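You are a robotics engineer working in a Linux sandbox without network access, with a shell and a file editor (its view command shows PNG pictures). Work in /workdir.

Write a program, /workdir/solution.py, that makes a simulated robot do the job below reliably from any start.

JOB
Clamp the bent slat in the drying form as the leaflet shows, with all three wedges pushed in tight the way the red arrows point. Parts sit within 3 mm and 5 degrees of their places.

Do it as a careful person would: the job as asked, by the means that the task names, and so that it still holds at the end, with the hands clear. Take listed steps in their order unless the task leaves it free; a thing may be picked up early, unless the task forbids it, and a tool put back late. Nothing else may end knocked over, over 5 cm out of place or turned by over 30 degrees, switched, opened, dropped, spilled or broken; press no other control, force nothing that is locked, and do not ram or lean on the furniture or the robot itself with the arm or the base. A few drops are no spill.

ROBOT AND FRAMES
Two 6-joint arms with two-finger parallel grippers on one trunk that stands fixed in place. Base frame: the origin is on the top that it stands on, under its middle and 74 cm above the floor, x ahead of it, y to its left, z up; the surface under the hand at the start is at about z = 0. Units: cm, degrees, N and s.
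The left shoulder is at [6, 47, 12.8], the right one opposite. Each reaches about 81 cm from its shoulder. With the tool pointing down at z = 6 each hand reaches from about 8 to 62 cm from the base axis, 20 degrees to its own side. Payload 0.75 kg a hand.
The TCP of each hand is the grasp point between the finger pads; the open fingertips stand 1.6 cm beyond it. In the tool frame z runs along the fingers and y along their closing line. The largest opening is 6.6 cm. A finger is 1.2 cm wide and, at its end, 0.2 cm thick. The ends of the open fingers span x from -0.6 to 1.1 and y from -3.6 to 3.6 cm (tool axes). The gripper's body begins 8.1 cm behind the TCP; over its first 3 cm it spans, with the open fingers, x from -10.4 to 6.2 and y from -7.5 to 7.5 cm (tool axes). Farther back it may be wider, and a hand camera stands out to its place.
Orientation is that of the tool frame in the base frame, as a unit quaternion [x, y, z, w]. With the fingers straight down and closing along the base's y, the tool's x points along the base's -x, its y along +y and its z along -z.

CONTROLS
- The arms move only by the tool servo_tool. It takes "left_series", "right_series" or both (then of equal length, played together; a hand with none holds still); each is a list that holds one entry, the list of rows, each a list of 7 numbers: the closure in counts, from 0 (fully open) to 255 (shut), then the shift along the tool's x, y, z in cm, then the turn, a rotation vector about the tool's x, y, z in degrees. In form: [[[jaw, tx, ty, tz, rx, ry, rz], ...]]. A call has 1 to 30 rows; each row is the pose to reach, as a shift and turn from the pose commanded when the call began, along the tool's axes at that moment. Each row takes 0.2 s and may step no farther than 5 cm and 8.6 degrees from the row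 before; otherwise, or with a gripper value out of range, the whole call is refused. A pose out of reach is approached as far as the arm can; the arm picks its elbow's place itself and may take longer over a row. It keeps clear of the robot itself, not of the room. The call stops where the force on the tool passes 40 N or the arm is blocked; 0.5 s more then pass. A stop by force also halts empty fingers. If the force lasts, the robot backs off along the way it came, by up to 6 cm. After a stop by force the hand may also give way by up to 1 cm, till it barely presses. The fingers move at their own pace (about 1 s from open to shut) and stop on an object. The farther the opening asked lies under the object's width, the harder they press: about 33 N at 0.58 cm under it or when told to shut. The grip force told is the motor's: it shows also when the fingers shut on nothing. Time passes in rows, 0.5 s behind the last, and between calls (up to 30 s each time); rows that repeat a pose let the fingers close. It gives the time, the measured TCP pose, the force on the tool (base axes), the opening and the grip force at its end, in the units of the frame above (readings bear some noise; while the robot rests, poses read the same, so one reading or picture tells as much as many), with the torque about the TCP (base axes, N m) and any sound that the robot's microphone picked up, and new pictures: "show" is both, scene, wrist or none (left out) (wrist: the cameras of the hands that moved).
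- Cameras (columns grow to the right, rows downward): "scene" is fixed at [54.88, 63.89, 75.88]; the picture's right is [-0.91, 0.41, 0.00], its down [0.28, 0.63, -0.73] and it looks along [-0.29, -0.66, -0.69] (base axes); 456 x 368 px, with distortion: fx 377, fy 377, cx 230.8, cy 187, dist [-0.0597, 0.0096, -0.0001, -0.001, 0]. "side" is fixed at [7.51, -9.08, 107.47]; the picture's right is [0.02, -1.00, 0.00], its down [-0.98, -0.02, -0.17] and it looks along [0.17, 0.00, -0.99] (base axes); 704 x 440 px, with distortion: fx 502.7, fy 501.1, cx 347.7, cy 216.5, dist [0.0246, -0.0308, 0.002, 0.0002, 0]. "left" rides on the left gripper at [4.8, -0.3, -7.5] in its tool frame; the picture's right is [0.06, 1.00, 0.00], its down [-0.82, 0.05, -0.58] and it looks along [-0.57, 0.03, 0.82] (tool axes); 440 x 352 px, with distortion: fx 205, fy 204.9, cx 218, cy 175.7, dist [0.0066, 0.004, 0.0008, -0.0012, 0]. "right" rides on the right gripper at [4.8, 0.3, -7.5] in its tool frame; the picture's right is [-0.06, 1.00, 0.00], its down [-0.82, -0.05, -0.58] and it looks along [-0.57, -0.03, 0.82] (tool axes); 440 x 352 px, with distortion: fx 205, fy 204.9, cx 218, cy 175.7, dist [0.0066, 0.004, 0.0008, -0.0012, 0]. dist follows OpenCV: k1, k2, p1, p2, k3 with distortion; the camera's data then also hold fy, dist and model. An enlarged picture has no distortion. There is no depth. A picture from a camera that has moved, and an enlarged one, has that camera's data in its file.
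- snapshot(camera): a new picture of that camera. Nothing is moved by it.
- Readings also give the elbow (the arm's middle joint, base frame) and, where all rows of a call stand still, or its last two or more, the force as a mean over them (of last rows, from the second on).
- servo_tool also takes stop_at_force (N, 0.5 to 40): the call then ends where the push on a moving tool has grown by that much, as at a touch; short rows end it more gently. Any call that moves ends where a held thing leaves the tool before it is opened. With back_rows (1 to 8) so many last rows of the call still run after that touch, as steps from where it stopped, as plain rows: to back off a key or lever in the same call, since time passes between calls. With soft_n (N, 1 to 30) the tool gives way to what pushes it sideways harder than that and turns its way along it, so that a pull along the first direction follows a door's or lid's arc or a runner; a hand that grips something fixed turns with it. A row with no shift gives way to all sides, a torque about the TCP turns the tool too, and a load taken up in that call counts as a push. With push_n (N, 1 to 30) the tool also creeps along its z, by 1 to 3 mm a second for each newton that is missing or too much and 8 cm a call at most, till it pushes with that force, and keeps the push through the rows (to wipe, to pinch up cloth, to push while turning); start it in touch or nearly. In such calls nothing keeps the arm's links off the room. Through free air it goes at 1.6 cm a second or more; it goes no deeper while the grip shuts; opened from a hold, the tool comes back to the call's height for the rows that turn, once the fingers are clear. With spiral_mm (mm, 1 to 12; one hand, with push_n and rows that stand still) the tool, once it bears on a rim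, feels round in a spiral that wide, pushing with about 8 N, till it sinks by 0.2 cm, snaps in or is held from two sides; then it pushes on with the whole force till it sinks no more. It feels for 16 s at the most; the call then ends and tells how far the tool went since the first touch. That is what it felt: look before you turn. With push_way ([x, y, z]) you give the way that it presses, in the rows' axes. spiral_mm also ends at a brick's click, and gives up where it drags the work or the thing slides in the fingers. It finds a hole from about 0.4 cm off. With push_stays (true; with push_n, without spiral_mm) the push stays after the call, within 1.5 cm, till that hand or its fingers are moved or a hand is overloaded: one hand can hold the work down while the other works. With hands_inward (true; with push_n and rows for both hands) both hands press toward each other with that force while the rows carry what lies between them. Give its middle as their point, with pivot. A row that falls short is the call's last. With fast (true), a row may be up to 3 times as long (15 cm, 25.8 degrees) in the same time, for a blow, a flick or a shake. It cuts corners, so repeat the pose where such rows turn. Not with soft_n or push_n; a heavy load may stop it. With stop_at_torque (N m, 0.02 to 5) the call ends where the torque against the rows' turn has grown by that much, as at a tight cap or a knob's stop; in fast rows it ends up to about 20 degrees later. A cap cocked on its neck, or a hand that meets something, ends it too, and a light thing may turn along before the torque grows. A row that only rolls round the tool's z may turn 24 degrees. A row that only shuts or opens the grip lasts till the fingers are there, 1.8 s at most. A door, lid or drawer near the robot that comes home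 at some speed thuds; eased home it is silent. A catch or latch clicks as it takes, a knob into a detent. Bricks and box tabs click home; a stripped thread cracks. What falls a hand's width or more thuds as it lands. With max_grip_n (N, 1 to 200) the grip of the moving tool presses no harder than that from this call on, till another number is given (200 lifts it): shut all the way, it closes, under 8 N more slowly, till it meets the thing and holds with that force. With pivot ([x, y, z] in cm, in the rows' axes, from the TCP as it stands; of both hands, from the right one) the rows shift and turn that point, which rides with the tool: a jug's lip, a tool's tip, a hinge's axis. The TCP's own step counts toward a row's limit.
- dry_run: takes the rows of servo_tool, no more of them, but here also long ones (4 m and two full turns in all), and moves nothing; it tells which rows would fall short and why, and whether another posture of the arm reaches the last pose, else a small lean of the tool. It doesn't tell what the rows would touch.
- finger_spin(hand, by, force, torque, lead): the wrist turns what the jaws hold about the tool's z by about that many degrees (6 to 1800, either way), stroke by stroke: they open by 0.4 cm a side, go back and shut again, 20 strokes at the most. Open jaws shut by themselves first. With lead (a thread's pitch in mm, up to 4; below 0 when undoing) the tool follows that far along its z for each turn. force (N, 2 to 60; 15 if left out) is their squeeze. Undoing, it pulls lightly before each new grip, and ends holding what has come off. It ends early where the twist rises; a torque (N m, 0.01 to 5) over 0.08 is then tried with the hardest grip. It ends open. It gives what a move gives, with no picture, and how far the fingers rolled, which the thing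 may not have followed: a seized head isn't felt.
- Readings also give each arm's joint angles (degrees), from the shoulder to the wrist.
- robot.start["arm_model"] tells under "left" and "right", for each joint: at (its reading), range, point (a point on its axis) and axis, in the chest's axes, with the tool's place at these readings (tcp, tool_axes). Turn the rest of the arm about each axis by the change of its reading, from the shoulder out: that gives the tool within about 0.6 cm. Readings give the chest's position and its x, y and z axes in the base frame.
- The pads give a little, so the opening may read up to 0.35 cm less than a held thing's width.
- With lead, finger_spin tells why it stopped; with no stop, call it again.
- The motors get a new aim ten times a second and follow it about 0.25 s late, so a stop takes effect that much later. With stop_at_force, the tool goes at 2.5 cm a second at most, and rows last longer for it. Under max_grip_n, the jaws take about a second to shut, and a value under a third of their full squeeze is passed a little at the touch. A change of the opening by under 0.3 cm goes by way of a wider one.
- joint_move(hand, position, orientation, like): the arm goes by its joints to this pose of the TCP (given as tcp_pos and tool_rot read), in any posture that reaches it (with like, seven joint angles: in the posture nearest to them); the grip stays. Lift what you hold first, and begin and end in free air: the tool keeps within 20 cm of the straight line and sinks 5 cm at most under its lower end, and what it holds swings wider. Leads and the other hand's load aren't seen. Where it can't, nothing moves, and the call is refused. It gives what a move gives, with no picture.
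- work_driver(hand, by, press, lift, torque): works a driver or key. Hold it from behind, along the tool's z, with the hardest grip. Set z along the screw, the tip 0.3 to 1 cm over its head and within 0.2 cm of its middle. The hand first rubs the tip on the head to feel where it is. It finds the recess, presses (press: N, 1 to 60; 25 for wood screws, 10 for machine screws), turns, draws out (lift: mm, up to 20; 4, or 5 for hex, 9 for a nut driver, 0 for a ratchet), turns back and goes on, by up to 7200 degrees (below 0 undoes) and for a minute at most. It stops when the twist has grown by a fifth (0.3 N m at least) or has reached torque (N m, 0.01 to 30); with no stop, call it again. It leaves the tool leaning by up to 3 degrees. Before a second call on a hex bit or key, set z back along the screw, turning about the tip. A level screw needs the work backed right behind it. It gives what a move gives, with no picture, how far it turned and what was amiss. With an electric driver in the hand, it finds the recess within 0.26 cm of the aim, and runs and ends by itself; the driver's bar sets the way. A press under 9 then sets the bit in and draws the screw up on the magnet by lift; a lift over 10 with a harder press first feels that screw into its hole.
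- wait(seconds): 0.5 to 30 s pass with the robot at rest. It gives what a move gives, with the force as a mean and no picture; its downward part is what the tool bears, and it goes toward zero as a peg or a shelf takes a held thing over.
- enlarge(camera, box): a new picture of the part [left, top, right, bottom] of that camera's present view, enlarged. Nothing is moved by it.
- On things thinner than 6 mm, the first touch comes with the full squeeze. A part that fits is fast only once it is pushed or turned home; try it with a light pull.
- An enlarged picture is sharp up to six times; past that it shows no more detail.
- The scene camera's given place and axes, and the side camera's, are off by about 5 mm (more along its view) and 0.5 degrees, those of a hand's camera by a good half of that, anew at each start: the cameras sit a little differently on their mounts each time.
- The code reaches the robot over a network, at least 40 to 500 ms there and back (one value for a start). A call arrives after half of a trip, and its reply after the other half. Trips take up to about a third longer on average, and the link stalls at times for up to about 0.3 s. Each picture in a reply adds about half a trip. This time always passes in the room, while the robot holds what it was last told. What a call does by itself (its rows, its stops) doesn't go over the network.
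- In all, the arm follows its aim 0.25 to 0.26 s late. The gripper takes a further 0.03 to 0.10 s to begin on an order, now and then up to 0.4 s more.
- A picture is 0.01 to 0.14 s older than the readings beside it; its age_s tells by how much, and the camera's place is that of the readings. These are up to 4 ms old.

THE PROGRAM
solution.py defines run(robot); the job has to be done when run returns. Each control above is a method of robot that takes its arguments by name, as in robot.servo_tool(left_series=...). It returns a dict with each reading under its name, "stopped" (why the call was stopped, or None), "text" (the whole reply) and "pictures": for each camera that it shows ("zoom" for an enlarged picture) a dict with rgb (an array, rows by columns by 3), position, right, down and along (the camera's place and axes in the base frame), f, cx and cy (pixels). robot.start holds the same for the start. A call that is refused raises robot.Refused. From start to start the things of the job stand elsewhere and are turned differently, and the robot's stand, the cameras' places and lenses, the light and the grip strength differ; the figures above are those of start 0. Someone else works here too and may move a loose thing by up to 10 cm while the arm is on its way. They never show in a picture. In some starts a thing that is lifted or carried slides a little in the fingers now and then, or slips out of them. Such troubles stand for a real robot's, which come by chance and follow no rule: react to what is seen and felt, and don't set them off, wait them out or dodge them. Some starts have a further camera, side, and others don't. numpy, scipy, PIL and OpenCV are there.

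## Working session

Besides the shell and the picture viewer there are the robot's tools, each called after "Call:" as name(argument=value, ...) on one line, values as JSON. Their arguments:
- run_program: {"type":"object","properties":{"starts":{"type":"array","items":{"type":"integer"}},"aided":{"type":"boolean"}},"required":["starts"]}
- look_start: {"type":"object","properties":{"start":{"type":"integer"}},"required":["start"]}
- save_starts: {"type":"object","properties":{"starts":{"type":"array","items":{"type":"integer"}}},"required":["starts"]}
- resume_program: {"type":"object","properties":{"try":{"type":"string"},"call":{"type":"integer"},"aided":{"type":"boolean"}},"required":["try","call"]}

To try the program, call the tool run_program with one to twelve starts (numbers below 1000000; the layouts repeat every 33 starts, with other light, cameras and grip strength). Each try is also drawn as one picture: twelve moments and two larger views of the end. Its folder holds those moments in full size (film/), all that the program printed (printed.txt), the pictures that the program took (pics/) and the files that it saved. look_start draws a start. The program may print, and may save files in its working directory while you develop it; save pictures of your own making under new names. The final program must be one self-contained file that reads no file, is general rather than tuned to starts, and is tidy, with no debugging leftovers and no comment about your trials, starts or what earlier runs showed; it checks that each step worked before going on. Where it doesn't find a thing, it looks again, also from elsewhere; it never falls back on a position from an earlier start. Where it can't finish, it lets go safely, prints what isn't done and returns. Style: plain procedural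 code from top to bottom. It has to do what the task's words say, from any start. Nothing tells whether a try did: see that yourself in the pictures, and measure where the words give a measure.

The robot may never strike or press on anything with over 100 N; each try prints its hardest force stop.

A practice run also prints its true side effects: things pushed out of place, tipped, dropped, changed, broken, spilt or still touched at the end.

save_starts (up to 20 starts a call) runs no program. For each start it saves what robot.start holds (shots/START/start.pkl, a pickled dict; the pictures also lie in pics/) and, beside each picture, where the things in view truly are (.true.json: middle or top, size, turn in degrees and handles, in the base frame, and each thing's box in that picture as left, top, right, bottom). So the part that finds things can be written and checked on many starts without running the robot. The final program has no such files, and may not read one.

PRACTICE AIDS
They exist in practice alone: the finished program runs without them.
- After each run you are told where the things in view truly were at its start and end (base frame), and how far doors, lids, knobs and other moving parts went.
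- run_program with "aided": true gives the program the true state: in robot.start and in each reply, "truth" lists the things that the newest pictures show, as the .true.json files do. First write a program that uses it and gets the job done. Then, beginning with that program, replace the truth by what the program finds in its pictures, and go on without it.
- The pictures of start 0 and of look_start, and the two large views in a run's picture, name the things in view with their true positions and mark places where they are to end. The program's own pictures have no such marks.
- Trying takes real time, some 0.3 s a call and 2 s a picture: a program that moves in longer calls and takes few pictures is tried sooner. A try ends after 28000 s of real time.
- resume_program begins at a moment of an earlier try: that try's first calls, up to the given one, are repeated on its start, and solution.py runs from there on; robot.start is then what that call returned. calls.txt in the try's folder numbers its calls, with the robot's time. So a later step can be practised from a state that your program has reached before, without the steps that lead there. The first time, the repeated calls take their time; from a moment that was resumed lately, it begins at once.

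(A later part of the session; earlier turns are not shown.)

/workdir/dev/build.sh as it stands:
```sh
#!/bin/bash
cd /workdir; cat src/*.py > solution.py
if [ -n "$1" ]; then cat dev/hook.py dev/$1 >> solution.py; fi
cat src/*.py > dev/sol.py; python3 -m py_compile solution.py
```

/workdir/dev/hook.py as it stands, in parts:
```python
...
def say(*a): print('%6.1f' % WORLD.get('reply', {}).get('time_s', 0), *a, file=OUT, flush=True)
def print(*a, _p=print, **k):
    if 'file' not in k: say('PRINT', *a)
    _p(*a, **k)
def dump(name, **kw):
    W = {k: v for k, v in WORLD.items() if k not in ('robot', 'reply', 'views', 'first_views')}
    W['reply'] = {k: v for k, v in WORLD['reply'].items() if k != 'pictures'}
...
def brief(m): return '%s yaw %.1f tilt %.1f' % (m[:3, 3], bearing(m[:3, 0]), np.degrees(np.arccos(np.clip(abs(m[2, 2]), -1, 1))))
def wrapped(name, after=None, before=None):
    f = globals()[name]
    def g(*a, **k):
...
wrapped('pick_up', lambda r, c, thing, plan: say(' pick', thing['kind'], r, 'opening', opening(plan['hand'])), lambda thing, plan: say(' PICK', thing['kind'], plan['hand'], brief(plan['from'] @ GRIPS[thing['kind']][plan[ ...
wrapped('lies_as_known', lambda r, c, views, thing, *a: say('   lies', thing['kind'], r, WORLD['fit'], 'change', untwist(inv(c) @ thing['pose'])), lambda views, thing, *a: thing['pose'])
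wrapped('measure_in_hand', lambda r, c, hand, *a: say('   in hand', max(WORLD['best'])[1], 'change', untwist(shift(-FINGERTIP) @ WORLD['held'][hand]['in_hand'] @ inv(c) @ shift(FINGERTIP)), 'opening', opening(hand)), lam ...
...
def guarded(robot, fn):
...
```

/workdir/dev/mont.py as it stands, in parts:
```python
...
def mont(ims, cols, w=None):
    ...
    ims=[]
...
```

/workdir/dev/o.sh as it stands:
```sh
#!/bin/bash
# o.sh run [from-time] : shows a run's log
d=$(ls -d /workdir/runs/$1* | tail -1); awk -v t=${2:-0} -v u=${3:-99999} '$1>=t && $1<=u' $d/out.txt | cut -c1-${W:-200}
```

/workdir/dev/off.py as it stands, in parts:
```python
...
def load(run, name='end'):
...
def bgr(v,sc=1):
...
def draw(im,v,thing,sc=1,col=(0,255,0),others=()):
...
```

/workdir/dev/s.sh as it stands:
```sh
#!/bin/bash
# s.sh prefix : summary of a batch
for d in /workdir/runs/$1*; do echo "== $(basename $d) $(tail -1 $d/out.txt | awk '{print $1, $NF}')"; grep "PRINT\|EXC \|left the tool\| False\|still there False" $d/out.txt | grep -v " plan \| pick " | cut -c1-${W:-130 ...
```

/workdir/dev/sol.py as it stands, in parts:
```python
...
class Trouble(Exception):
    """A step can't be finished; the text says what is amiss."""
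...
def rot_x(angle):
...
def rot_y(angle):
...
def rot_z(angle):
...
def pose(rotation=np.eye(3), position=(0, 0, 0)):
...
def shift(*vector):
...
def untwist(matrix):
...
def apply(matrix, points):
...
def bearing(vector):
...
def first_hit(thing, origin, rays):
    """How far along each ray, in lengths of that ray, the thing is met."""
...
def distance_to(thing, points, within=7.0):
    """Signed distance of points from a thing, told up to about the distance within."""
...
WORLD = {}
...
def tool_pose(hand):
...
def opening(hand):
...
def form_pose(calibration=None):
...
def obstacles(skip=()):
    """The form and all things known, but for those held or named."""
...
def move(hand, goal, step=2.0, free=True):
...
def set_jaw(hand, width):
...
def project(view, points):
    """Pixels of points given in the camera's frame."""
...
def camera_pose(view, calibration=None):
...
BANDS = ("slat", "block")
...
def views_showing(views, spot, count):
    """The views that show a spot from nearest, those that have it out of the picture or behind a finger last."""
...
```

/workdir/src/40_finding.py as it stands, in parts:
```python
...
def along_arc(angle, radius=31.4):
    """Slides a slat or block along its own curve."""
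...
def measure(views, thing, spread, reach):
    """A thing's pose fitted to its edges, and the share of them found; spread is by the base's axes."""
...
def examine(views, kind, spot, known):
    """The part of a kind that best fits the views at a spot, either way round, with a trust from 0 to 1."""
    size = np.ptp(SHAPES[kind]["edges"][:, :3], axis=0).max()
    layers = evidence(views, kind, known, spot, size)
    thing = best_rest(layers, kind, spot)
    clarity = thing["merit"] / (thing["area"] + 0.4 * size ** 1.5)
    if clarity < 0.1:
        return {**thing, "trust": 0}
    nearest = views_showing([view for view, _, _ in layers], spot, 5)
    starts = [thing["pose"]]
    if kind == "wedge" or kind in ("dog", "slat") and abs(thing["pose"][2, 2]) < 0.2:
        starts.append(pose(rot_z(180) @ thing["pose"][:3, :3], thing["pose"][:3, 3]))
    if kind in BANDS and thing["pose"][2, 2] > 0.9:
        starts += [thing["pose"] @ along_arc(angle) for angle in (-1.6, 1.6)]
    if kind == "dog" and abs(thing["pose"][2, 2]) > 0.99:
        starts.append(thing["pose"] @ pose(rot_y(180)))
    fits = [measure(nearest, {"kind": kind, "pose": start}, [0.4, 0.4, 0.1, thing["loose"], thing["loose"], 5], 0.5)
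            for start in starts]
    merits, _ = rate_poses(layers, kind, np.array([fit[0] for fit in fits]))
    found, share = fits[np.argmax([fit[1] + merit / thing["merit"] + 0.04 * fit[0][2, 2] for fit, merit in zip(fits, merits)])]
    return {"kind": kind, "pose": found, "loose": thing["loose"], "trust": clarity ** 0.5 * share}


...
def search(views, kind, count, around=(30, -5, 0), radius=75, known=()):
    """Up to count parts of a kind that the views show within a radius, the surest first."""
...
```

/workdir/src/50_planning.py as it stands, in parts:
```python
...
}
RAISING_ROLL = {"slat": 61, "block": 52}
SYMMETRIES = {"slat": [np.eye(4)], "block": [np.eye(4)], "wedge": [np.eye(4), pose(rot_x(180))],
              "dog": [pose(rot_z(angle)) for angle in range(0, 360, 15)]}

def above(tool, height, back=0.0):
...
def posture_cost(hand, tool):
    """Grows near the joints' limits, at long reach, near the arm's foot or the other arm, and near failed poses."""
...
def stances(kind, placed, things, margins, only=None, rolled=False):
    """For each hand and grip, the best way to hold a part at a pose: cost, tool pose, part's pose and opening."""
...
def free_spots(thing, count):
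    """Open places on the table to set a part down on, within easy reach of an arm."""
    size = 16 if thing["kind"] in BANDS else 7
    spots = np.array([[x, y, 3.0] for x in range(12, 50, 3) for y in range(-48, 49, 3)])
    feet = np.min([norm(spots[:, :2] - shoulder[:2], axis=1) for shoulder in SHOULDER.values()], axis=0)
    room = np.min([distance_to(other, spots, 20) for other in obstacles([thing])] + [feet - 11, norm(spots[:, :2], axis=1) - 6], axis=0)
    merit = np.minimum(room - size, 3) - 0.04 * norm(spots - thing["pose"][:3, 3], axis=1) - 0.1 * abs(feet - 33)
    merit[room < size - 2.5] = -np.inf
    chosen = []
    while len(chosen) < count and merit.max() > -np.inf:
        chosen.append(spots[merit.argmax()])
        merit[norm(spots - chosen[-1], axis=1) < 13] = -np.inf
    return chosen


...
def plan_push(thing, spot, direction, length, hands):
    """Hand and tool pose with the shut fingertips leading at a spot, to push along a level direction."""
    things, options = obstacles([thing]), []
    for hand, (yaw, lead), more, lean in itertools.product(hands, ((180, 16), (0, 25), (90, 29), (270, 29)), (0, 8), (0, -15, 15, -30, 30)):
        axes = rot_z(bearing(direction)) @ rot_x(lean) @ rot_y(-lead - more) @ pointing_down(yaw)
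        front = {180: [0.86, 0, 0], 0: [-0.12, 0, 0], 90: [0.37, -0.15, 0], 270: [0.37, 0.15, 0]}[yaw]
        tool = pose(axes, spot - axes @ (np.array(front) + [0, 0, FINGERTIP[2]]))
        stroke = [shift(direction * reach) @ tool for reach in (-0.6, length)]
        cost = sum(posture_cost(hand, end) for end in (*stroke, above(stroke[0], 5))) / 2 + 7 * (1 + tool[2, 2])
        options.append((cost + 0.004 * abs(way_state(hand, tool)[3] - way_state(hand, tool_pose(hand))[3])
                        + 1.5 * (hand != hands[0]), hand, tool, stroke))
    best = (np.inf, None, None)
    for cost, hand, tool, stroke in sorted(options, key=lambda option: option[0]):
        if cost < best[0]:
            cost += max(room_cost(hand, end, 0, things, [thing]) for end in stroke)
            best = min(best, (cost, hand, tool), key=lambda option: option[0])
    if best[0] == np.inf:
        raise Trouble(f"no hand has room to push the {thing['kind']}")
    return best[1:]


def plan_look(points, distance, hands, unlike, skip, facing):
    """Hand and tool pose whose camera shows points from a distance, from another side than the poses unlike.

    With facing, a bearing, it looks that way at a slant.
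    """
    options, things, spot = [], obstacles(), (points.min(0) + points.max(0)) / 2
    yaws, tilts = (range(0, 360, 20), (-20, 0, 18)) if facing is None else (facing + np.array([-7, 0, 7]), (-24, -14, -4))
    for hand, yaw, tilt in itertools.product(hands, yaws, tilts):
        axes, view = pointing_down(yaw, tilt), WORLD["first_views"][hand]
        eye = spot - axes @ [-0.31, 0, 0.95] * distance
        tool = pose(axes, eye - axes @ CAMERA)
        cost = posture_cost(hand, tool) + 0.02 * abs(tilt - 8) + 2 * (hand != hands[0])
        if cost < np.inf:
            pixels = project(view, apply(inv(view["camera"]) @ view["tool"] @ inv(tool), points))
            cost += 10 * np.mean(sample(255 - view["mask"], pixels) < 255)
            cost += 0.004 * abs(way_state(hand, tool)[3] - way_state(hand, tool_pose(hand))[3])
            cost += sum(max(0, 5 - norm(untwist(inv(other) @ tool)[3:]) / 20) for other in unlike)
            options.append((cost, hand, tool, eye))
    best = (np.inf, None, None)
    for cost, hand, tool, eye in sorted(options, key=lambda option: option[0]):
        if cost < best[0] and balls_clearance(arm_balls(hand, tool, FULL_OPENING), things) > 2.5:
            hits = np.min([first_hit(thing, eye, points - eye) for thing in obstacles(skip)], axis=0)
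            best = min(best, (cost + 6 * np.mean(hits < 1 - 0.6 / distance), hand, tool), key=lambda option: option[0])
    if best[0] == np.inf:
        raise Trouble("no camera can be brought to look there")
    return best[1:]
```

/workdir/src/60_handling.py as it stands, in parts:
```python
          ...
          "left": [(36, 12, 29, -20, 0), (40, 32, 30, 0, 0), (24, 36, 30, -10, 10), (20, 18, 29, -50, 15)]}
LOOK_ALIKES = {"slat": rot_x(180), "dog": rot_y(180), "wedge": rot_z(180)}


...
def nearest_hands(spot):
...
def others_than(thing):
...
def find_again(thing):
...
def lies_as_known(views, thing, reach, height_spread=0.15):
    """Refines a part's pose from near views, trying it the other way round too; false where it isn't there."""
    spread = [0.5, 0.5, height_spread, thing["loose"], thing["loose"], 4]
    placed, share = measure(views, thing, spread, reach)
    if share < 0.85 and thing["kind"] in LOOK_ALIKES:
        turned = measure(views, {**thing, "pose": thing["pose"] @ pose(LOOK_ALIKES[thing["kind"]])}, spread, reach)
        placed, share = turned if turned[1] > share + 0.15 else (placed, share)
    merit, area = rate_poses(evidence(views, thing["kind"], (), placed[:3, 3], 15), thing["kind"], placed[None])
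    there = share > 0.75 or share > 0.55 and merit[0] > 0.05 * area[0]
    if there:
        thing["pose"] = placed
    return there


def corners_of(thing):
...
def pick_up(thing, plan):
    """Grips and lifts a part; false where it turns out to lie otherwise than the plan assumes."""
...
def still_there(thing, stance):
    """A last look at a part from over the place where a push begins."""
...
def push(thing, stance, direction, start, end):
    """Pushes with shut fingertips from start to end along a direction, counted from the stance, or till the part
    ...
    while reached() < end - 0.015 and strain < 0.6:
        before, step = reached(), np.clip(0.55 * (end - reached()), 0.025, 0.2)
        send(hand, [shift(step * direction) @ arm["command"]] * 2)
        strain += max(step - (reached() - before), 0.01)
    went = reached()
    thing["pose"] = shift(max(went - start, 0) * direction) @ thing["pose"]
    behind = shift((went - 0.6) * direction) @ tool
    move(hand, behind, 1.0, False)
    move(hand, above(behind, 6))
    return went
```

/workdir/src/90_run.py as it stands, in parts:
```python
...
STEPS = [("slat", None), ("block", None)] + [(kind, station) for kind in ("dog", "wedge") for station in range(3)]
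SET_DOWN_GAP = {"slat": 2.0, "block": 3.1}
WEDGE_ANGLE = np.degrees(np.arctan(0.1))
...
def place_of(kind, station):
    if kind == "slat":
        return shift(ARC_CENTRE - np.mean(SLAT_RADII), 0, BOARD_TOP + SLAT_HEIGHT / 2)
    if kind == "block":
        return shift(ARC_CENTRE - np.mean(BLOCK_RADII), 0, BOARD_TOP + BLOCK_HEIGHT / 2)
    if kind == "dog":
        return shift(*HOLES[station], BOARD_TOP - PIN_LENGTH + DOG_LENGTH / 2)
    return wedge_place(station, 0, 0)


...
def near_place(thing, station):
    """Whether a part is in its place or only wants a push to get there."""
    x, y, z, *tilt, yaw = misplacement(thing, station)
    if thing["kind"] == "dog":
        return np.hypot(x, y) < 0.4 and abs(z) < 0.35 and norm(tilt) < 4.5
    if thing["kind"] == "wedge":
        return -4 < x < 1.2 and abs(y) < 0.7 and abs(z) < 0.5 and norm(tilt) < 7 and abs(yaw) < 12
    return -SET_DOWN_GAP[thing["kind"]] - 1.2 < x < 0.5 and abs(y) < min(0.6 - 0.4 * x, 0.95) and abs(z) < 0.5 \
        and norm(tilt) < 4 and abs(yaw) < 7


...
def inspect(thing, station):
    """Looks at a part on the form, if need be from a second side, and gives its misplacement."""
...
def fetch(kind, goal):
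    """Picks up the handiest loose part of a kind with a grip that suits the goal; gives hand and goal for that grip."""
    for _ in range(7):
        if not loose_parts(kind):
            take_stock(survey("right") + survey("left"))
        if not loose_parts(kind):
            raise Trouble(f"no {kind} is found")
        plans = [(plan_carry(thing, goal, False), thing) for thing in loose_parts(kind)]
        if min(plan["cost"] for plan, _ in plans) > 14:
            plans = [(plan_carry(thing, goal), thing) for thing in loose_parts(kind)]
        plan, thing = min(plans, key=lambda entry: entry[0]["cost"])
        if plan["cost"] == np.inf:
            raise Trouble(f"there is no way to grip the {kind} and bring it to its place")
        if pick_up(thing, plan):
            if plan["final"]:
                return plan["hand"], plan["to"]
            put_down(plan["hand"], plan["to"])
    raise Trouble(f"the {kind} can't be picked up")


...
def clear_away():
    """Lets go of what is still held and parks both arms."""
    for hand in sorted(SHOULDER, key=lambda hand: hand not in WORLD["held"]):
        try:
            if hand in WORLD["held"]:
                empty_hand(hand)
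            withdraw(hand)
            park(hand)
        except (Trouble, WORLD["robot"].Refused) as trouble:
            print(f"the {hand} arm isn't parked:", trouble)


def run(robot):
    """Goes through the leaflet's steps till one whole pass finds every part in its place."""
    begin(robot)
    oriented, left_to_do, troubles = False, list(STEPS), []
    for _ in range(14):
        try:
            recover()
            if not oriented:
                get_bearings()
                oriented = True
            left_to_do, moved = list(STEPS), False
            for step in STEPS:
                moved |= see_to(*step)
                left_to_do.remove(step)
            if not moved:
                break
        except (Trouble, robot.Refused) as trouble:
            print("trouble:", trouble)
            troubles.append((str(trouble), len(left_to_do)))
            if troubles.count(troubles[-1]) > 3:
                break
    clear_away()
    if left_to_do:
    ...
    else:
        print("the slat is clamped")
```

View /workdir/runs/027_start16/film.png

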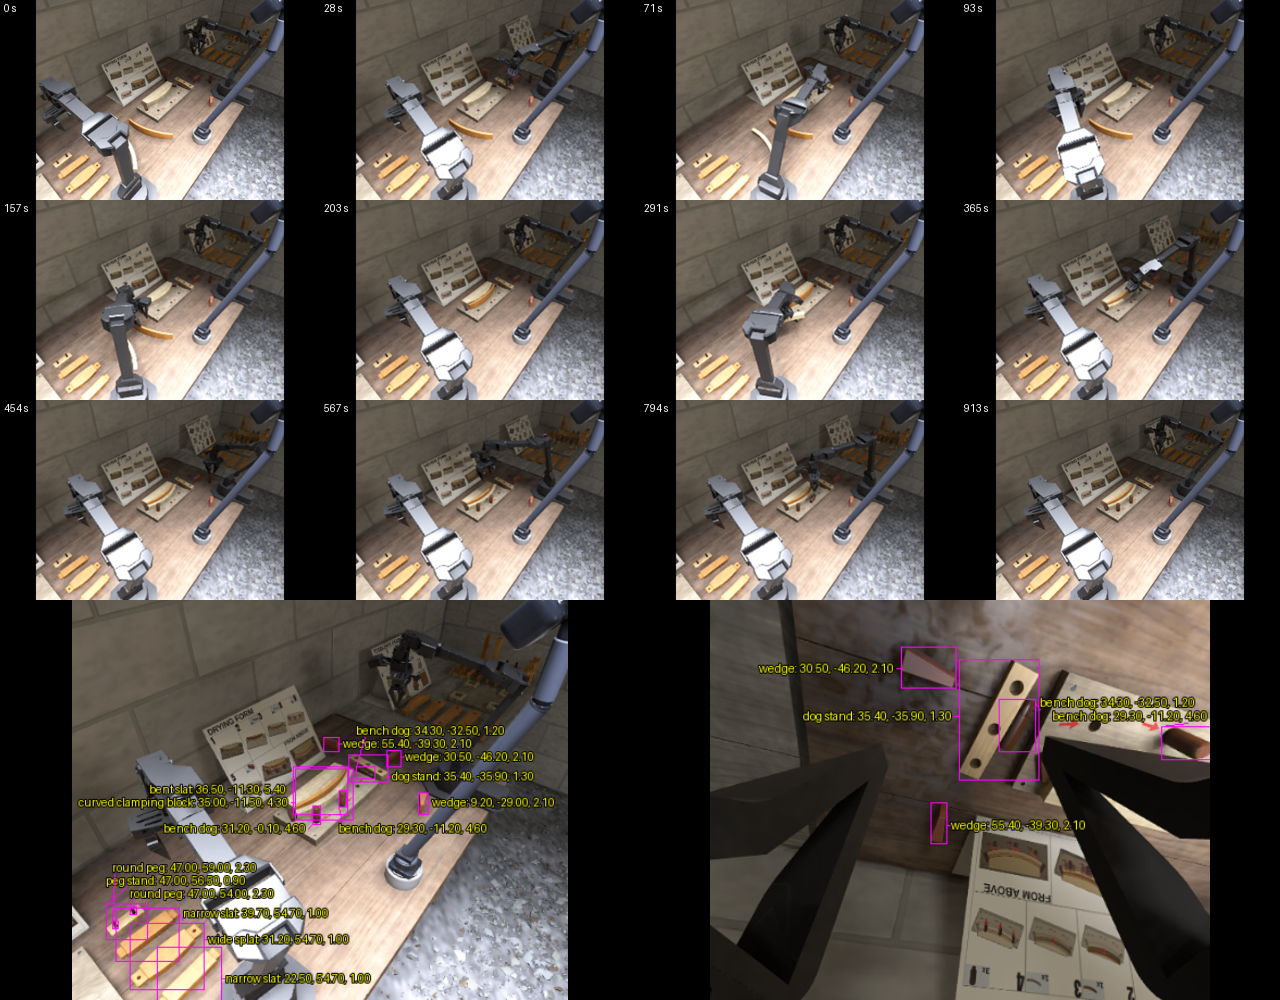

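```bash
cd /workdir && cat dev/fits.py dev/resume.py dev/t_flat.py dev/off.py; W=170 dev/o.sh 027_start16 811 | grep -v "feel\|settle\|   form\|creep" | tail -22
```

```text
import sys; sys.path.insert(0,'/workdir/dev')
from off import *
# fits.py run view ids...  : overlays the last fit of each kind in these views
d=pickle.load(open(f'/workdir/runs/{sys.argv[1]}/end.pkl','rb')); WORLD.update(d['W']); ims=[]
for k in map(int,sys.argv[2:]):
    hand,pic,rep=d['views'][k]; v=make_view(hand,pic,rep); v['id']=k
    f=v['focal']; M=np.array([[f[0],0,pic['cx']],[0,f[1],pic['cy']],[0,0,1]]); v['rgb']=cv2.undistort(pic['rgb'],M,np.array(pic.get('dist',np.zeros(5)),float))
    v['rgb']=np.uint8(255*(v['rgb']/255.)**0.75); sc=1.2; im=bgr(v,sc); last={}; top={}
    for kind,pl,share,n in d['fits']:
        for i,placed in pl:
            if i==k and (kind=="form" or share*n**.5>=top.get(kind,0)): last[kind]=placed; top[kind]=share*n**.5
    for kind,placed in last.items():
        e=visible_edges(v,placed,SHAPES[kind]['edges'],kind,())
        if len(e):
            for u in project(v,apply(placed,e[:,:3])): cv2.circle(im,tuple(np.int32((u+0.5)*sc*16-8)),9,(255,120,0) if kind=='form' else (0,255,0),-1,cv2.LINE_AA,4)
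    ims.append(im)
cv2.imwrite('/workdir/v/a.png',mont(ims,3))
def resume_from(RUN, steps, lost=('slat',), things=None):
    global begin, get_bearings, STEPS
    d = pickle.load(open(f'/workdir/runs/{RUN}/end.pkl', 'rb')); b = begin
    def begin(robot):
        start = robot.start
        class R:
            Refused = robot.Refused
            def __getattr__(self, n): return getattr(robot, n)
        r = R(); r.start = {**d['views'][0][2], 'pictures': {h: p for h, p, _ in d['views'][:2]}}
        b(r); WORLD['robot'] = robot; WORLD['reply'] = robot.wait(seconds=0.5)
        for k in ('calibration', 'covariance', 'things', 'wall', 'form_found', 'table_colours'): WORLD[k] = d['W'][k]
        for h in SHOULDER: WORLD['arms'][h]['command'] = resting_command(h)
        for t in WORLD['things']:
            t['lost'] = t['kind'] in lost
    def get_bearings(): pass
    STEPS = STEPS[:steps]
def truth_of(name):
    r = WORLD['robot'].snapshot(camera='scene')
    return [(t['centre'], t['yaw'], t['tilt']) for t in r.get('truth', []) if name in t['name']]
exec(open('/workdir/dev/resume.py').read())
resume_from('022_start2', 1)
def _peek(r, c, hand, *a):
    if abs(tool_pose(hand)[2, 1]) > 0.6:
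        say('   peek', truth_of('bent slat'), 'opening', opening(hand), 'F', WORLD['reply'][hand + '_contact_force'], 'roll %.1f' % np.degrees(np.arcsin(abs(tool_pose(hand)[2, 1])))); WORLD['robot'].snapshot(camera=hand)
for n in ('touch_down', 'set_jaw', 'move'): wrapped(n, _peek)
job = run
def run(robot): guarded(robot, job)
import sys, pickle, json, importlib
sys.path.insert(0,'/workdir/dev')
import numpy as np, cv2
import sol as S
from sol import *
from mont import mont
np.set_printoptions(precision=2, suppress=True, linewidth=200)
def load(run, name='end'):
    d=pickle.load(open(f'/workdir/runs/{run}/{name}.pkl','rb'))
    WORLD.clear(); WORLD.update(d['W'])
    vs=[]
    for k,(hand,pic,rep) in enumerate(d['views']):
        v=make_view(hand,pic,rep); v['id']=k; v['pic']=pic; v['reply']=rep
        f=np.array([pic['f'],pic.get('fy',pic['f'])]); M=np.array([[f[0],0,pic['cx']],[0,f[1],pic['cy']],[0,0,1]])
        v['rgb']=cv2.undistort(pic['rgb'],M,np.array(pic.get('dist',np.zeros(5)),float))
        vs.append(v)
    return d,vs
def bgr(v,sc=1):
    im=v['rgb'][...,::-1].copy()
    if sc!=1: im=cv2.resize(im,None,fx=sc,fy=sc,interpolation=cv2.INTER_CUBIC if sc>1 else cv2.INTER_AREA)
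    cv2.putText(im,str(v['id']),(3,14),0,0.5,(0,255,255),1)
    return im
def draw(im,v,thing,sc=1,col=(0,255,0),others=()):
    placed=inv(camera_pose(v))@thing['pose']
    if 'edges' in SHAPES[thing['kind']]:
        e=visible_edges(v,placed,SHAPES[thing['kind']]['edges'],thing['kind'],others)
    else: e=SHAPES[thing['kind']]['skin']
    if not len(e): return
    p=apply(placed,e[:,:3]); p=p[p[:,2]>1]
    for u in project(v,p):
        if abs(u).max()<5000: cv2.circle(im,tuple(np.int32((u+0.5)*sc*16-8)),10,col,-1,cv2.LINE_AA,4)
KIND={'bent slat':'slat','curved clamping block':'block','bench dog':'dog','wedge':'wedge','dog stand':'stand','leaflet':'leaflet'}
def truth_things(T):
    out=[]
    for t in T:
        k=KIND.get(t['name']); c=np.array(t['centre'],float); y=t['yaw']
        if not k: continue
        if k=='slat': P=pose(rot_z(y+90),c)@shift(-1.64,0,0)
        if k=='block': P=pose(rot_z(y+90),c)@shift(-1.7,0,0)
        if k=='wedge': P=pose(rot_z(y+180),c)
        if k=='stand': P=pose(rot_z(y+90),c)
        if k=='dog': P=pose(rot_z(y-90)@rot_y(t.get('tilt',0)),c)
        if k=='leaflet': P=pose(rot_z(y+90)@rot_x(90),[c[0],c[1],0])@shift(-9.65,0,0)
        out.append({'kind':k,'pose':P,'t':t})
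    return out
 816.9    lies block True v[102] share 0.91 n 125 change [-0.    0.    0.   -0.05  0.01 -0.02]
 816.9  ERROR block None [-0.15  0.03 -0.08 -0.19 -0.37 -0.13]
 816.9 STEP dog 0
 823.0    lies dog True v[104] share 1.00 n 24 change [-0.01  0.    0.    0.   -0.01 -0.  ]
 823.0  ERROR dog 0 [ 0.02 -0.06 -0.17 -0.29  0.54  0.  ]
 823.0 STEP dog 1
 823.0   plan dog [ 29.85 -13.71   3.77] cost 10.0 left 8 True cpu 1.4
 823.0  PICK dog left [ 29.38 -11.83   4.75] yaw 104.0 tilt 35.5 -> [ 28.27 -10.37   6.39] yaw -29.2 tilt 54.0
 839.8    lies dog True v[106] share 1.00 n 72 change [-0.01 -0.07 -0.3   0.13  0.85 -0.12]
 845.1    lies dog True v[108] share 0.97 n 67 change [-0.06 -0.02  0.01  0.02  0.19  0.03]
 855.6  pick dog True opening 2.27
 866.3    in hand v[110] share 0.90 n 36 change [-0.01  0.04 -0.07 -1.08 -0.34 -1.95] opening 2.27
 871.0    in hand v[112] share 0.98 n 40 change [-0.21  0.06  0.11  1.35  1.63  0.97] opening 2.27
 885.7  let go left [-0.09  0.14  1.17  0.32  0.34  0.26] F [-0.1, 0.7, 1.6]
 900.1    lies dog True v[114] share 0.98 n 58 change [-0.11  0.1  -0.07 -0.03 -0.6  -0.51]
 900.1  ERROR dog 1 [ 0.05 -0.14 -0.07  0.33  0.5  -0.  ]
 900.1 STEP dog 2
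 900.1   plan dog [ 34.41 -32.13   1.12] cost inf None None True cpu 1.3
 900.1   plan dog [ 34.41 -32.13   1.12] cost inf None None True cpu 1.4
 900.1 PRINT trouble: there is no way to grip the dog and bring it to its place
 912.4 PRINT not done: dog 3, wedge 1, wedge 2, wedge 3
 912.4 form [ 34.78 -11.01  -0.11   0.83] cpu 149
```

```bash
cd /workdir && ls shots | tr '\n' ' '; ls shots/16 shots/16/pics; python3 - <<'E'
import json,glob
for s in range(20):
    seen={}
    for f in glob.glob(f'/workdir/shots/{s}/pics/*.true.json'):
        d=json.load(open(f))
        L=d if isinstance(d,list) else d.get('things',d)
        for t in L:
            if t['name'] in('bench dog','dog stand'): seen[(t['name'],tuple(t['centre']))]=t
    print(s,[(k[0][-3:],k[1],t.get('yaw'),t.get('tilt')) for k,t in seen.items()])
E
```

```text
0 1 10 11 12 13 14 15 16 17 18 19 2 3 4 5 6 7 8 9 shots/16:
pics
start.pkl

shots/16/pics:
000_left.json
000_left.png
000_left.true.json
000_right.json
000_right.png
000_right.true.json
000_scene.json
000_scene.png
000_scene.true.json
000_side.json
000_side.png
000_side.true.json
0 [('dog', (45.4, -16.2, 3.8), 171.0, 0), ('dog', (28.2, -32.7, 3.8), 45.0, 0), ('dog', (47.3, -11.7, 3.8), 113.0, 0), ('and', (35.0, -25.0, 1.3), -90.0, 0)]
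1 [('dog', (48.5, -20.8, 1.2), -89.0, 90), ('dog', (47.6, -30.3, 3.8), -77.0, 0), ('dog', (47.5, -13.0, 3.8), -175.0, 0), ('and', (35.0, -35.0, 1.3), -90.0, 0)]
2 [('dog', (10.2, -31.5, 3.8), 96.0, 0), ('dog', (49.2, -9.9, 1.2), -89.0, 90), ('dog', (21.4, -18.9, 3.8), -94.0, 0), ('and', (35.0, -35.0, 1.3), -90.0, 0)]
3 [('dog', (20.5, -20.8, 1.2), 106.0, 90), ('dog', (8.1, -20.7, 3.8), -50.0, 0), ('dog', (20.7, 6.5, 3.8), -157.0, 0), ('and', (35.0, -25.0, 1.3), -90.0, 0)]
4 [('dog', (35.7, -20.9, 3.8), -180.0, 0), ('dog', (50.0, -28.5, 3.8), 148.0, 0), ('dog', (15.6, -16.5, 3.8), -48.0, 0), ('and', (35.0, -25.0, 1.3), -90.0, 0)]
5 [('dog', (52.6, -33.7, 3.8), 85.0, 0), ('dog', (19.9, -3.1, 3.8), 6.0, 0), ('dog', (31.5, -22.3, 3.4), 22.0, 38), ('and', (35.0, -25.0, 1.3), -90.0, 0)]
6 [('dog', (47.3, -42.2, 3.8), 176.0, 0), ('dog', (13.0, -24.0, 3.8), 69.0, 0), ('dog', (48.5, -3.6, 3.8), 40.0, 0), ('and', (35.0, -25.0, 1.3), -90.0, 0)]
7 [('dog', (24.5, -15.8, 3.8), -104.0, 0), ('dog', (48.6, -4.6, 3.8), -50.0, 0), ('dog', (19.1, -11.2, 3.8), -174.0, 0), ('and', (35.0, -25.0, 1.3), -90.0, 0)]
8 [('dog', (19.2, -24.9, 3.8), -172.0, 0), ('dog', (21.3, 1.9, 3.8), 103.0, 0), ('dog', (53.4, -36.4, 3.8), 121.0, 0), ('and', (35.0, -25.0, 1.3), -90.0, 0)]
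9 [('dog', (15.8, -22.2, 3.8), 95.0, 0), ('dog', (18.4, 2.6, 3.8), 147.0, 0), ('dog', (18.5, -35.4, 3.8), 84.0, 0), ('and', (35.0, -25.0, 1.3), -90.0, 0)]
10 [('dog', (46.1, -11.1, 3.8), 33.0, 0), ('dog', (19.7, -18.2, 3.8), -38.0, 0), ('dog', (9.3, -17.6, 3.8), -58.0, 0), ('and', (35.0, -35.0, 1.3), -90.0, 0)]
11 [('dog', (45.8, -35.7, 3.8), -110.0, 0), ('dog', (42.4, -29.6, 3.8), 98.0, 0), ('dog', (37.3, -37.4, 3.8), -72.0, 0), ('and', (25.0, -25.0, 1.3), -90.0, 0)]
12 [('dog', (39.1, -38.5, 3.8), 155.0, 0), ('dog', (51.4, -32.7, 3.8), 52.0, 0), ('dog', (21.0, 4.4, 3.8), -159.0, 0), ('and', (35.0, -25.0, 1.3), -90.0, 0)]
13 [('dog', (47.8, -25.4, 3.8), 175.0, 0), ('dog', (19.1, -14.7, 3.8), -177.0, 0), ('dog', (14.0, -35.5, 3.8), 119.0, 0), ('and', (35.0, -25.0, 1.3), -90.0, 0)]
14 [('dog', (12.9, -22.7, 3.8), -29.0, 0), ('dog', (39.3, -38.1, 3.8), -102.0, 0), ('dog', (14.2, -11.8, 3.8), 120.0, 0), ('and', (30.0, -30.0, 1.3), -90.0, 0)]
15 [('dog', (39.5, -45.6, 3.8), -143.0, 0), ('dog', (28.5, -46.0, 3.8), -24.0, 0), ('dog', (47.5, -14.7, 3.8), 138.0, 0), ('and', (35.0, -35.0, 1.3), -90.0, 0)]
16 [('dog', (20.9, -50.5, 3.8), 88.0, 0), ('dog', (34.3, -32.5, 1.2), 84.0, 90), ('dog', (49.6, -32.0, 3.8), 41.0, 0), ('and', (35.4, -35.9, 1.3), -98.0, 0)]
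17 [('dog', (19.9, -9.6, 3.8), 14.0, 0), ('dog', (48.3, -31.1, 3.8), 36.0, 0), ('dog', (38.7, -35.1, 3.8), -75.0, 0), ('and', (35.0, -25.0, 1.3), -90.0, 0)]
18 [('dog', (32.0, -42.7, 3.8), -153.0, 0), ('dog', (49.4, -38.6, 3.8), -152.0, 0), ('dog', (46.2, -31.7, 3.8), 108.0, 0), ('and', (35.0, -25.0, 1.3), -90.0, 0)]
19 [('dog', (46.7, -37.4, 3.8), 8.0, 0), ('dog', (47.6, 1.7, 3.8), -172.0, 0), ('dog', (52.9, -30.7, 3.8), 70.0, 0), ('and', (35.0, -25.0, 1.3), -90.0, 0)]
```

```bash
cd /workdir && python3 - <<'E'
import sys; sys.path.insert(0,'dev')
from off import *
d,vs=load('027_start16')
print([(t['name'],t['centre'],t.get('yaw'),t.get('tilt')) for t in d['truth'] if 'dog' in t['name']])
for t in WORLD['things']: print(t['kind'],t['pose'][:3,3],t['pose'][:3,0],t['pose'][:3,2])
spot=np.array([34.4,-32.2,1.2])
best=views_showing(vs[:25],spot,4)
ims=[]
for v in best:
    im=bgr(v,3); 
    for t in WORLD['things']:
        if t['kind'] in('dog','stand'): draw(im,v,t,3)
    p=project(v,apply(inv(camera_pose(v)),[spot]))[0]*3
    x,y=int(np.clip(p[0]-220,0,im.shape[1]-440)),int(np.clip(p[1]-180,0,im.shape[0]-360))
    ims.append(np.uint8(255*(im[y:y+360,x:x+440]/255.)**0.7))
cv2.imwrite('v/a.png',mont(ims,2))
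E
```

```text
[('bench dog', [20.9, -50.5, 3.8], 88.0, 0), ('bench dog', [34.3, -32.5, 1.2], 84.0, 90), ('bench dog', [49.6, -32.0, 3.8], 41.0, 0), ('dog stand', [35.4, -35.9, 1.3], -98.0, 0)]
leaflet [ 52.55 -10.26  -0.06] [1.   0.03 0.  ] [ 0.03 -1.    0.  ]
stand [ 35.51 -35.36   1.27] [ 0.99 -0.14 -0.  ] [0. 0. 1.]
slat [ 34.69 -10.85   5.26] [ 1.    0.01 -0.01] [ 0.01 -0.    1.  ]
block [ 33.03 -11.01   4.06] [1.   0.01 0.01] [-0.01  0.    1.  ]
wedge [ 30.78 -45.78   1.92] [ 0.11  0.99 -0.  ] [0. 0. 1.]
wedge [ 55.61 -38.51   1.96] [-1.   -0.06 -0.  ] [-0. -0.  1.]
wedge [  9.16 -28.86   1.86] [-0.4   0.92 -0.  ] [0.01 0.01 1.  ]
dog [30.83  0.28  4.28] [ 0.48  0.88 -0.01] [0.01 0.01 1.  ]
dog [ 34.41 -32.13   1.12] [-0.05 -0.   -1.  ] [ 0.99 -0.1  -0.05]
dog [ 29.16 -10.99   4.37] [-0.87  0.5   0.01] [ 0.01 -0.01  1.  ]
```

View /workdir/v/a.png

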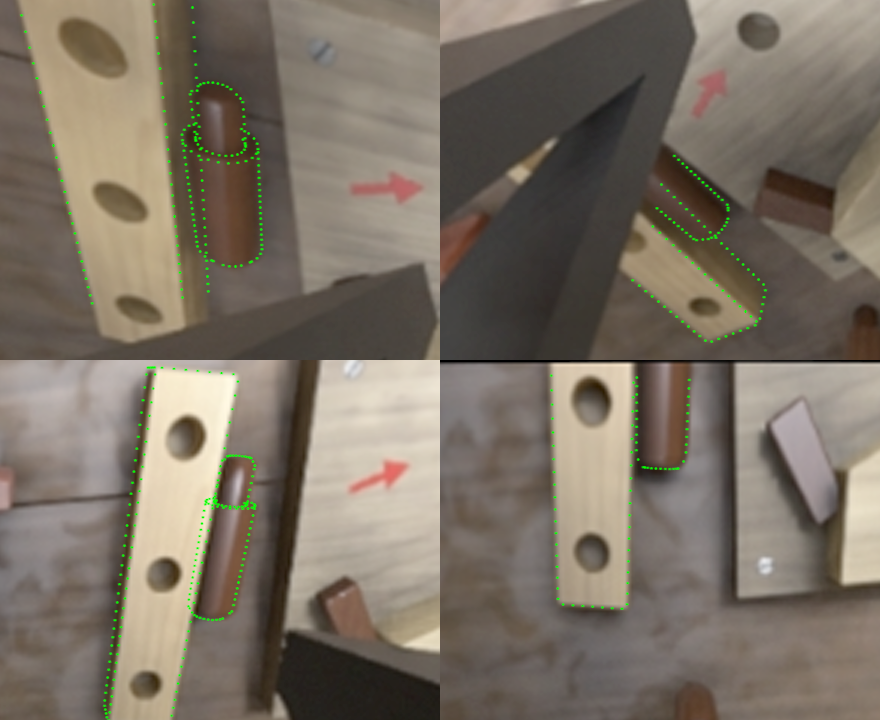

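```bash
cd /workdir
python3 - <<'E'
import json,glob,collections
import numpy as np
R=collections.defaultdict(list)
for s in range(20):
    seen={}
    for f in glob.glob(f'/workdir/shots/{s}/pics/*.true.json'):
        d=json.load(open(f))
        L=d if isinstance(d,list) else d.get('things',d)
        for t in L: seen[(t['name'],tuple(t['centre']))]=t
    st=[k[1] for k in seen if k[0]=='dog stand'][0]
    fx,fy=round(st[0]/5)*5,round(st[1]/5)*5+23.5
    for k,t in seen.items(): R[k[0]].append((k[1][0],k[1][1],k[1][0]-fx,k[1][1]-fy,*t['size'][:2]))
for k,v in R.items():
    v=np.array(v); print('%-24s'%k,len(v),'x',v[:,0].min(),v[:,0].max(),'y',v[:,1].min(),v[:,1].max(),'dx',v[:,2].min().round(1),v[:,2].max().round(1),'dy',v[:,3].min().round(1),v[:,3].max().round(1),'size',v[0,4:])
E
```

```text
bent slat                20 x 18.2 46.1 y 3.2 26.6 dx -16.8 11.1 dy 4.7 28.1 size [28.4  4.4]
curved clamping block    20 x 27.7 50.9 y 29.2 43.4 dx -7.3 15.9 dy 30.7 46.3 size [30.2  5.4]
bench dog                60 x 8.1 53.4 y -50.5 6.5 dx -26.9 20.8 dy -41.2 8.0 size [2.4 2.4]
wedge                    60 x -1.1 59.6 y -56.9 3.3 dx -28.1 24.6 dy -45.4 4.8 size [6.4 2.4]
dog stand                20 x 25.0 35.4 y -35.9 -25.0 dx 0.0 0.4 dy -24.4 -23.5 size [ 3.6 17. ]
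leaflet                  17 x 48.3 62.7 y -16.7 7.8 dx 21.3 27.7 dy -10.2 9.3 size [42.  19.3]
round peg                10 x 37.0 47.0 y 54.0 69.0 dx 12.0 12.0 dy 65.5 70.5 size [0.8 0.8]
peg stand                5 x 37.0 47.0 y 56.5 66.5 dx 12.0 12.0 dy 68.0 68.0 size [9.  3.2]
narrow slat              9 x 17.5 39.7 y 54.7 64.7 dx -12.5 4.7 dy 66.2 66.2 size [ 4.  15.7]
wide splat               5 x 21.2 31.2 y 54.7 64.7 dx -3.8 -3.8 dy 66.2 66.2 size [ 5.8 17.7]
```

```bash
cd /workdir && python3 - <<'E'
import re
def sub(f,a,b):
    s=open(f).read(); assert s.count(a)==1,(f,a,s.count(a)); open(f,'w').write(s.replace(a,b))
F='src/40_finding.py'
sub(F,'''        starts.append(thing["pose"] @ pose(rot_y(180)))
''','''        starts.append(thing["pose"] @ pose(rot_y(180)))
    if kind == "dog":
        starts += [seat for seat in (form_pose() @ place_of(kind, k) for k in range(3)) if norm(seat[:2, 3] - spot[:2]) < 2.5]
''')
P='src/50_planning.py'
sub(P,'''    room = np.min([distance_to(other, spots, 20) for other in obstacles([thing])] + [feet - 11, norm(spots[:, :2], axis=1) - 6], axis=0)
''','''    bounds = [feet - 11, norm(spots[:, :2], axis=1) - 6, BENCH_HALF_WIDTH - abs(spots[:, 1] - form_pose()[1, 3])]
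    room = np.min([distance_to(other, spots, 20) for other in obstacles([thing])] + bounds, axis=0)
''')
sub(P,'''RAISING_ROLL = {"slat": 61, "block": 52}
''','''RAISING_ROLL = {"slat": 61, "block": 52}
BENCH_HALF_WIDTH = 51
''')
sub(P,'''        stroke = [shift(direction * reach) @ tool for reach in (-0.6, length)]
        cost = sum(posture_cost(hand, end) for end in (*stroke, above(stroke[0], 5))) / 2 + 7 * (1 + tool[2, 2])
''','''        stroke = [shift(direction * reach) @ tool for reach in np.linspace(-0.6, length, 2 + int(abs(length) / 4))]
        cost = sum(posture_cost(hand, end) for end in (stroke[0], stroke[-1], above(stroke[0], 5))) / 2 + 7 * (1 + tool[2, 2])
''')
sub(P,'''def plan_look(''','''def plan_shove(thing):
    """Stance, direction and length of the shortest push that brings a hemmed-in part to where it can be gripped."""
    things, placed, plans = obstacles([thing]), thing["pose"], []
    level = placed[:3, np.argmin(abs(placed[2, :3]))]
    for direction in (rot_z(bearing(level) + angle)[:, 0] for angle in range(0, 360, 90)):
        for length in range(2, 19, 2):
            if min(distance_to(other, corners_of(thing) + length * direction + [0, 0, 0.4]).min() for other in things) < -0.2:
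                break
            holds = stances(thing["kind"], shift((length - 1.5) * direction) @ placed, things, (1.6,))
            if sum(hold[0] < 9 for hold in holds.values()) > 2:
                plans.append((length, direction))
                break
    for length, direction in sorted(plans, key=lambda plan: plan[0]):
        behind = placed[:3, 3] - 20 * direction
        spot = behind + direction * first_hit(thing, behind, direction[None])[0]
        try:
            return plan_push(thing, spot, direction, length, nearest_hands(spot)), direction, length
        except Trouble:
            continue
    raise Trouble(f"there is no way to grip the {thing['kind']} and bring it to its place")


def plan_look(''')
H='src/60_handling.py'
sub(H,'''LOOK_ALIKES = {"slat": rot_x(180), "dog": rot_y(180), "wedge": rot_z(180)}
''','''LOOK_ALIKES = {"slat": [pose(rot_x(180)), along_arc(2.5), along_arc(-2.5)], "block": [along_arc(2.5), along_arc(-2.5)],
               "dog": [pose(rot_y(180)), shift(0, 0, 1.6), shift(0, 0, -1.6)],
               "wedge": [pose(rot_z(180)), shift(1.4, 0, 0), shift(-1.4, 0, 0)]}
''')
sub(H,'''    """Refines a part's pose from near views, trying it the other way round too; false where it isn't there."""''',
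'''    """Refines a part's pose from near views, trying it end for end and slid along too; false where it isn't there."""''')
sub(H,'''    if share < 0.85 and thing["kind"] in LOOK_ALIKES:
        turned = measure(views, {**thing, "pose": thing["pose"] @ pose(LOOK_ALIKES[thing["kind"]])}, spread, reach)
        placed, share = turned if turned[1] > share + 0.15 else (placed, share)
''','''    if share < 0.85:
        other = max((measure(views, {**thing, "pose": thing["pose"] @ change}, spread, reach)
                     for change in LOOK_ALIKES[thing["kind"]]), key=lambda fit: fit[1])
        placed, share = other if other[1] > share + 0.15 else (placed, share)
''')
sub(H,'''    move(hand, above(behind, 6))
    return went
''','''    move(hand, above(behind, 6))
    return went


def shove_clear(thing):
    """Pushes a part that no grip fits round into the open, and finds it there."""
    stance, direction, length = plan_shove(thing)
    if still_there(thing, stance):
        push(thing, stance, direction, 0, length)
    find_again(thing)
''')
R='src/90_run.py'
sub(R,'SET_DOWN_GAP = {"slat": 2.0, "block": 3.1}','SET_DOWN_GAP = {"slat": 4.3, "block": 3.1}')
sub(R,'np.hypot(x, y) < 0.4 and abs(z) < 0.35 and','np.hypot(x, y) < 0.4 and -0.9 < z < 0.35 and')
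sub(R,'''            raise Trouble(f"there is no way to grip the {kind} and bring it to its place")
        if pick_up(thing, plan):
''','''            shove_clear(thing)
        elif pick_up(thing, plan):
''')
sub(R,'''    if kind == "dog":
        inspect(thing, station)
''','''    if kind == "dog":
        thing["pose"] = form_pose() @ place_of(kind, station)
        inspect(thing, station)
''')
sub(R,'''        except (Trouble, WORLD["robot"].Refused) as trouble:
''','''        except Exception as trouble:
''')
sub(R,'''        except (Trouble, robot.Refused) as trouble:
''','''        except Exception as trouble:
''')
D='dev/hook.py'
sub(D,'''    if 'file' not in k: say('PRINT', *a)
''','''    if 'file' not in k: say('PRINT', *a)
    e = sys.exc_info()[1]
    if 'file' not in k and e is not None and not isinstance(e, Trouble): say('EXC', repr(e)[:80], [(f.name, f.lineno) for f in traceback.extract_tb(e.__traceback__) if f.name != 'g'][-4:])
''')
sub(D,'''wrapped('lies_as_known', lambda r, c, views, thing, *a: say('   lies', thing['kind'], r, WORLD['fit'], 'change', untwist(inv(c) @ thing['pose'])), lambda views, thing, *a: thing['pose'])''',
'''wrapped('lies_as_known', lambda r, c, views, thing, *a: say('   lies', thing['kind'], r, WORLD['best'][0][1], [b[1].split()[-3] for b in WORLD['best'][1:]] or '', 'change', untwist(inv(c) @ thing['pose'])), lambda views, thing, *a: (WORLD.update(best=[]), thing['pose'])[1])
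wrapped('plan_shove', lambda r, c, thing: say(' SHOVE', thing['kind'], r[1], r[2], 'cpu %.1f' % WORLD['cpu']))''')
E
dev/build.sh t_job.py; python3 - <<'E'
import sys,time; sys.path.insert(0,'/workdir/dev')
from off import *
d,vs=load('027_start16')
dog=[t for t in WORLD['things'] if t['kind']=='dog'][1]
t=time.time(); (hand,tool),direction,length=plan_shove(dog); print(hand,tool[:3,3],tool[:3,2],tool[:3,1],direction,length,time.time()-t)
seated=[t for t in WORLD['things'] if t['kind']=='dog'][2]
r=search([vs[75],vs[76]],'dog',1,np.array([29.2,-11,4.2]),14,others_than(seated)); print([(x['pose'][:3,3],x['trust']) for x in r])
E
```

```text
right [ 30.07 -31.68   2.45] [ 0.42 -0.04 -0.91] [0.1  0.99 0.  ] [ 0.99 -0.1   0.  ] 12 4.2890706062316895
[(array([ 29.24, -10.8 ,   4.42]), np.float64(0.5221445121261352))]
```

```bash
cd /workdir && cat > dev/ed.py <<'E'
def sub(f,a,b):
    import glob
    f=glob.glob('/workdir/src/%s*'%f)[0] if f.isdigit() else f
    s=open(f).read(); assert s.count(a)==1,(f,a,s.count(a)); open(f,'w').write(s.replace(a,b))
E
python3 - <<'E'
import sys; sys.path.insert(0,'/workdir/dev')
from ed import sub
sub('50','''    if kind in BANDS and abs(thing["pose"][2, 2]) < 0.5 and by_way:
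''','''    if not puts:
        raise Trouble(f"no hand has room to put the {kind} in its place")
    if kind in BANDS and abs(thing["pose"][2, 2]) < 0.5 and by_way:
''')
sub('50','and by_way and picks and puts:','and by_way and picks:')
E
cat > dev/t_drop.py <<'E'
# practice only: lets parts fall in mid-carry, to exercise the recovery
DROPS = {'left': 3, 'rng': None}
def _drive(hand, path, free=True, _d=drive):
    held = WORLD['held'].get(hand)
    if DROPS['rng'] is None: DROPS['rng'] = np.random.default_rng(int(abs(WORLD['robot'].start['left_tcp_pos'][0]) * 100) + SEED)
    if held and DROPS['left'] and len(path) > 7 and free and opening(hand) > 0.5 and DROPS['rng'].random() < RATE[held['kind']]:
        k = int(len(path) * DROPS['rng'].choice([0.3, 0.5, 0.7, 0.85, 0.95])); DROPS['left'] -= 1
        _d(hand, path[:k], free); say('DROP', held['kind'], 'at', brief(tool_pose(hand) @ held['in_hand']))
        set_jaw(hand, held['width'] + 0.6); set_jaw(hand, 0)
        return _d(hand, path[k:], free)
    return _d(hand, path, free)
drive = _drive
SEED = 1; RATE = {'slat': 0.15, 'block': 0.3, 'dog': 0.22, 'wedge': 0.25}
job = run
def run(robot): guarded(robot, job)
E
sed -i 's/PRINT\\|EXC /PRINT\\|DROP\\|SHOVE\\|EXC /' dev/s.sh; dev/build.sh t_job.py; grep -h -B6 "left the tool\|in the fingers as" runs/02[5-7]*/out.txt | grep -v "feel\|settle\|   form\|creep\|lies" | cut -c1-150 | head -50
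```

```text
 650.1   plan wedge [ 18.73 -24.99   1.95] cost 2.2 right 6 True cpu 1.4
 650.1  PICK wedge right [ 17.52 -25.54   4.63] yaw -155.4 tilt 0.2 -> [31.2  -4.22  7.4 ] yaw -95.2 tilt 0.0
 677.1  pick wedge True opening 2.11
 680.2     send right {} moved [1.33 1.93 6.13] F [1.4, 2.3, 1.3] stopped in row 7 (right hand): the held thing left the tool; the commanded pose is n
 680.2 PRINT trouble: the right arm was stopped on its way: stopped in row 7 (right hand): the held thing left the tool; the commanded pose is now the
--
 895.2 STEP wedge 2
 895.2   plan wedge [ 38.2  -42.14   1.87] cost 1.8 right 6 True cpu 1.4
 895.2  PICK wedge right [ 38.74 -40.9    4.54] yaw 66.5 tilt 0.3 -> [ 33.81 -14.63   7.4 ] yaw -77.3 tilt 0.0
 920.7 PRINT trouble: the wedge isn't in the fingers as it should be
 921.7     send right {} moved [ 0.07 -0.    0.03] F [3.4, -0.5, 0.6] stopped in row 1 (right hand): the held thing left the tool; the commanded pose 
```

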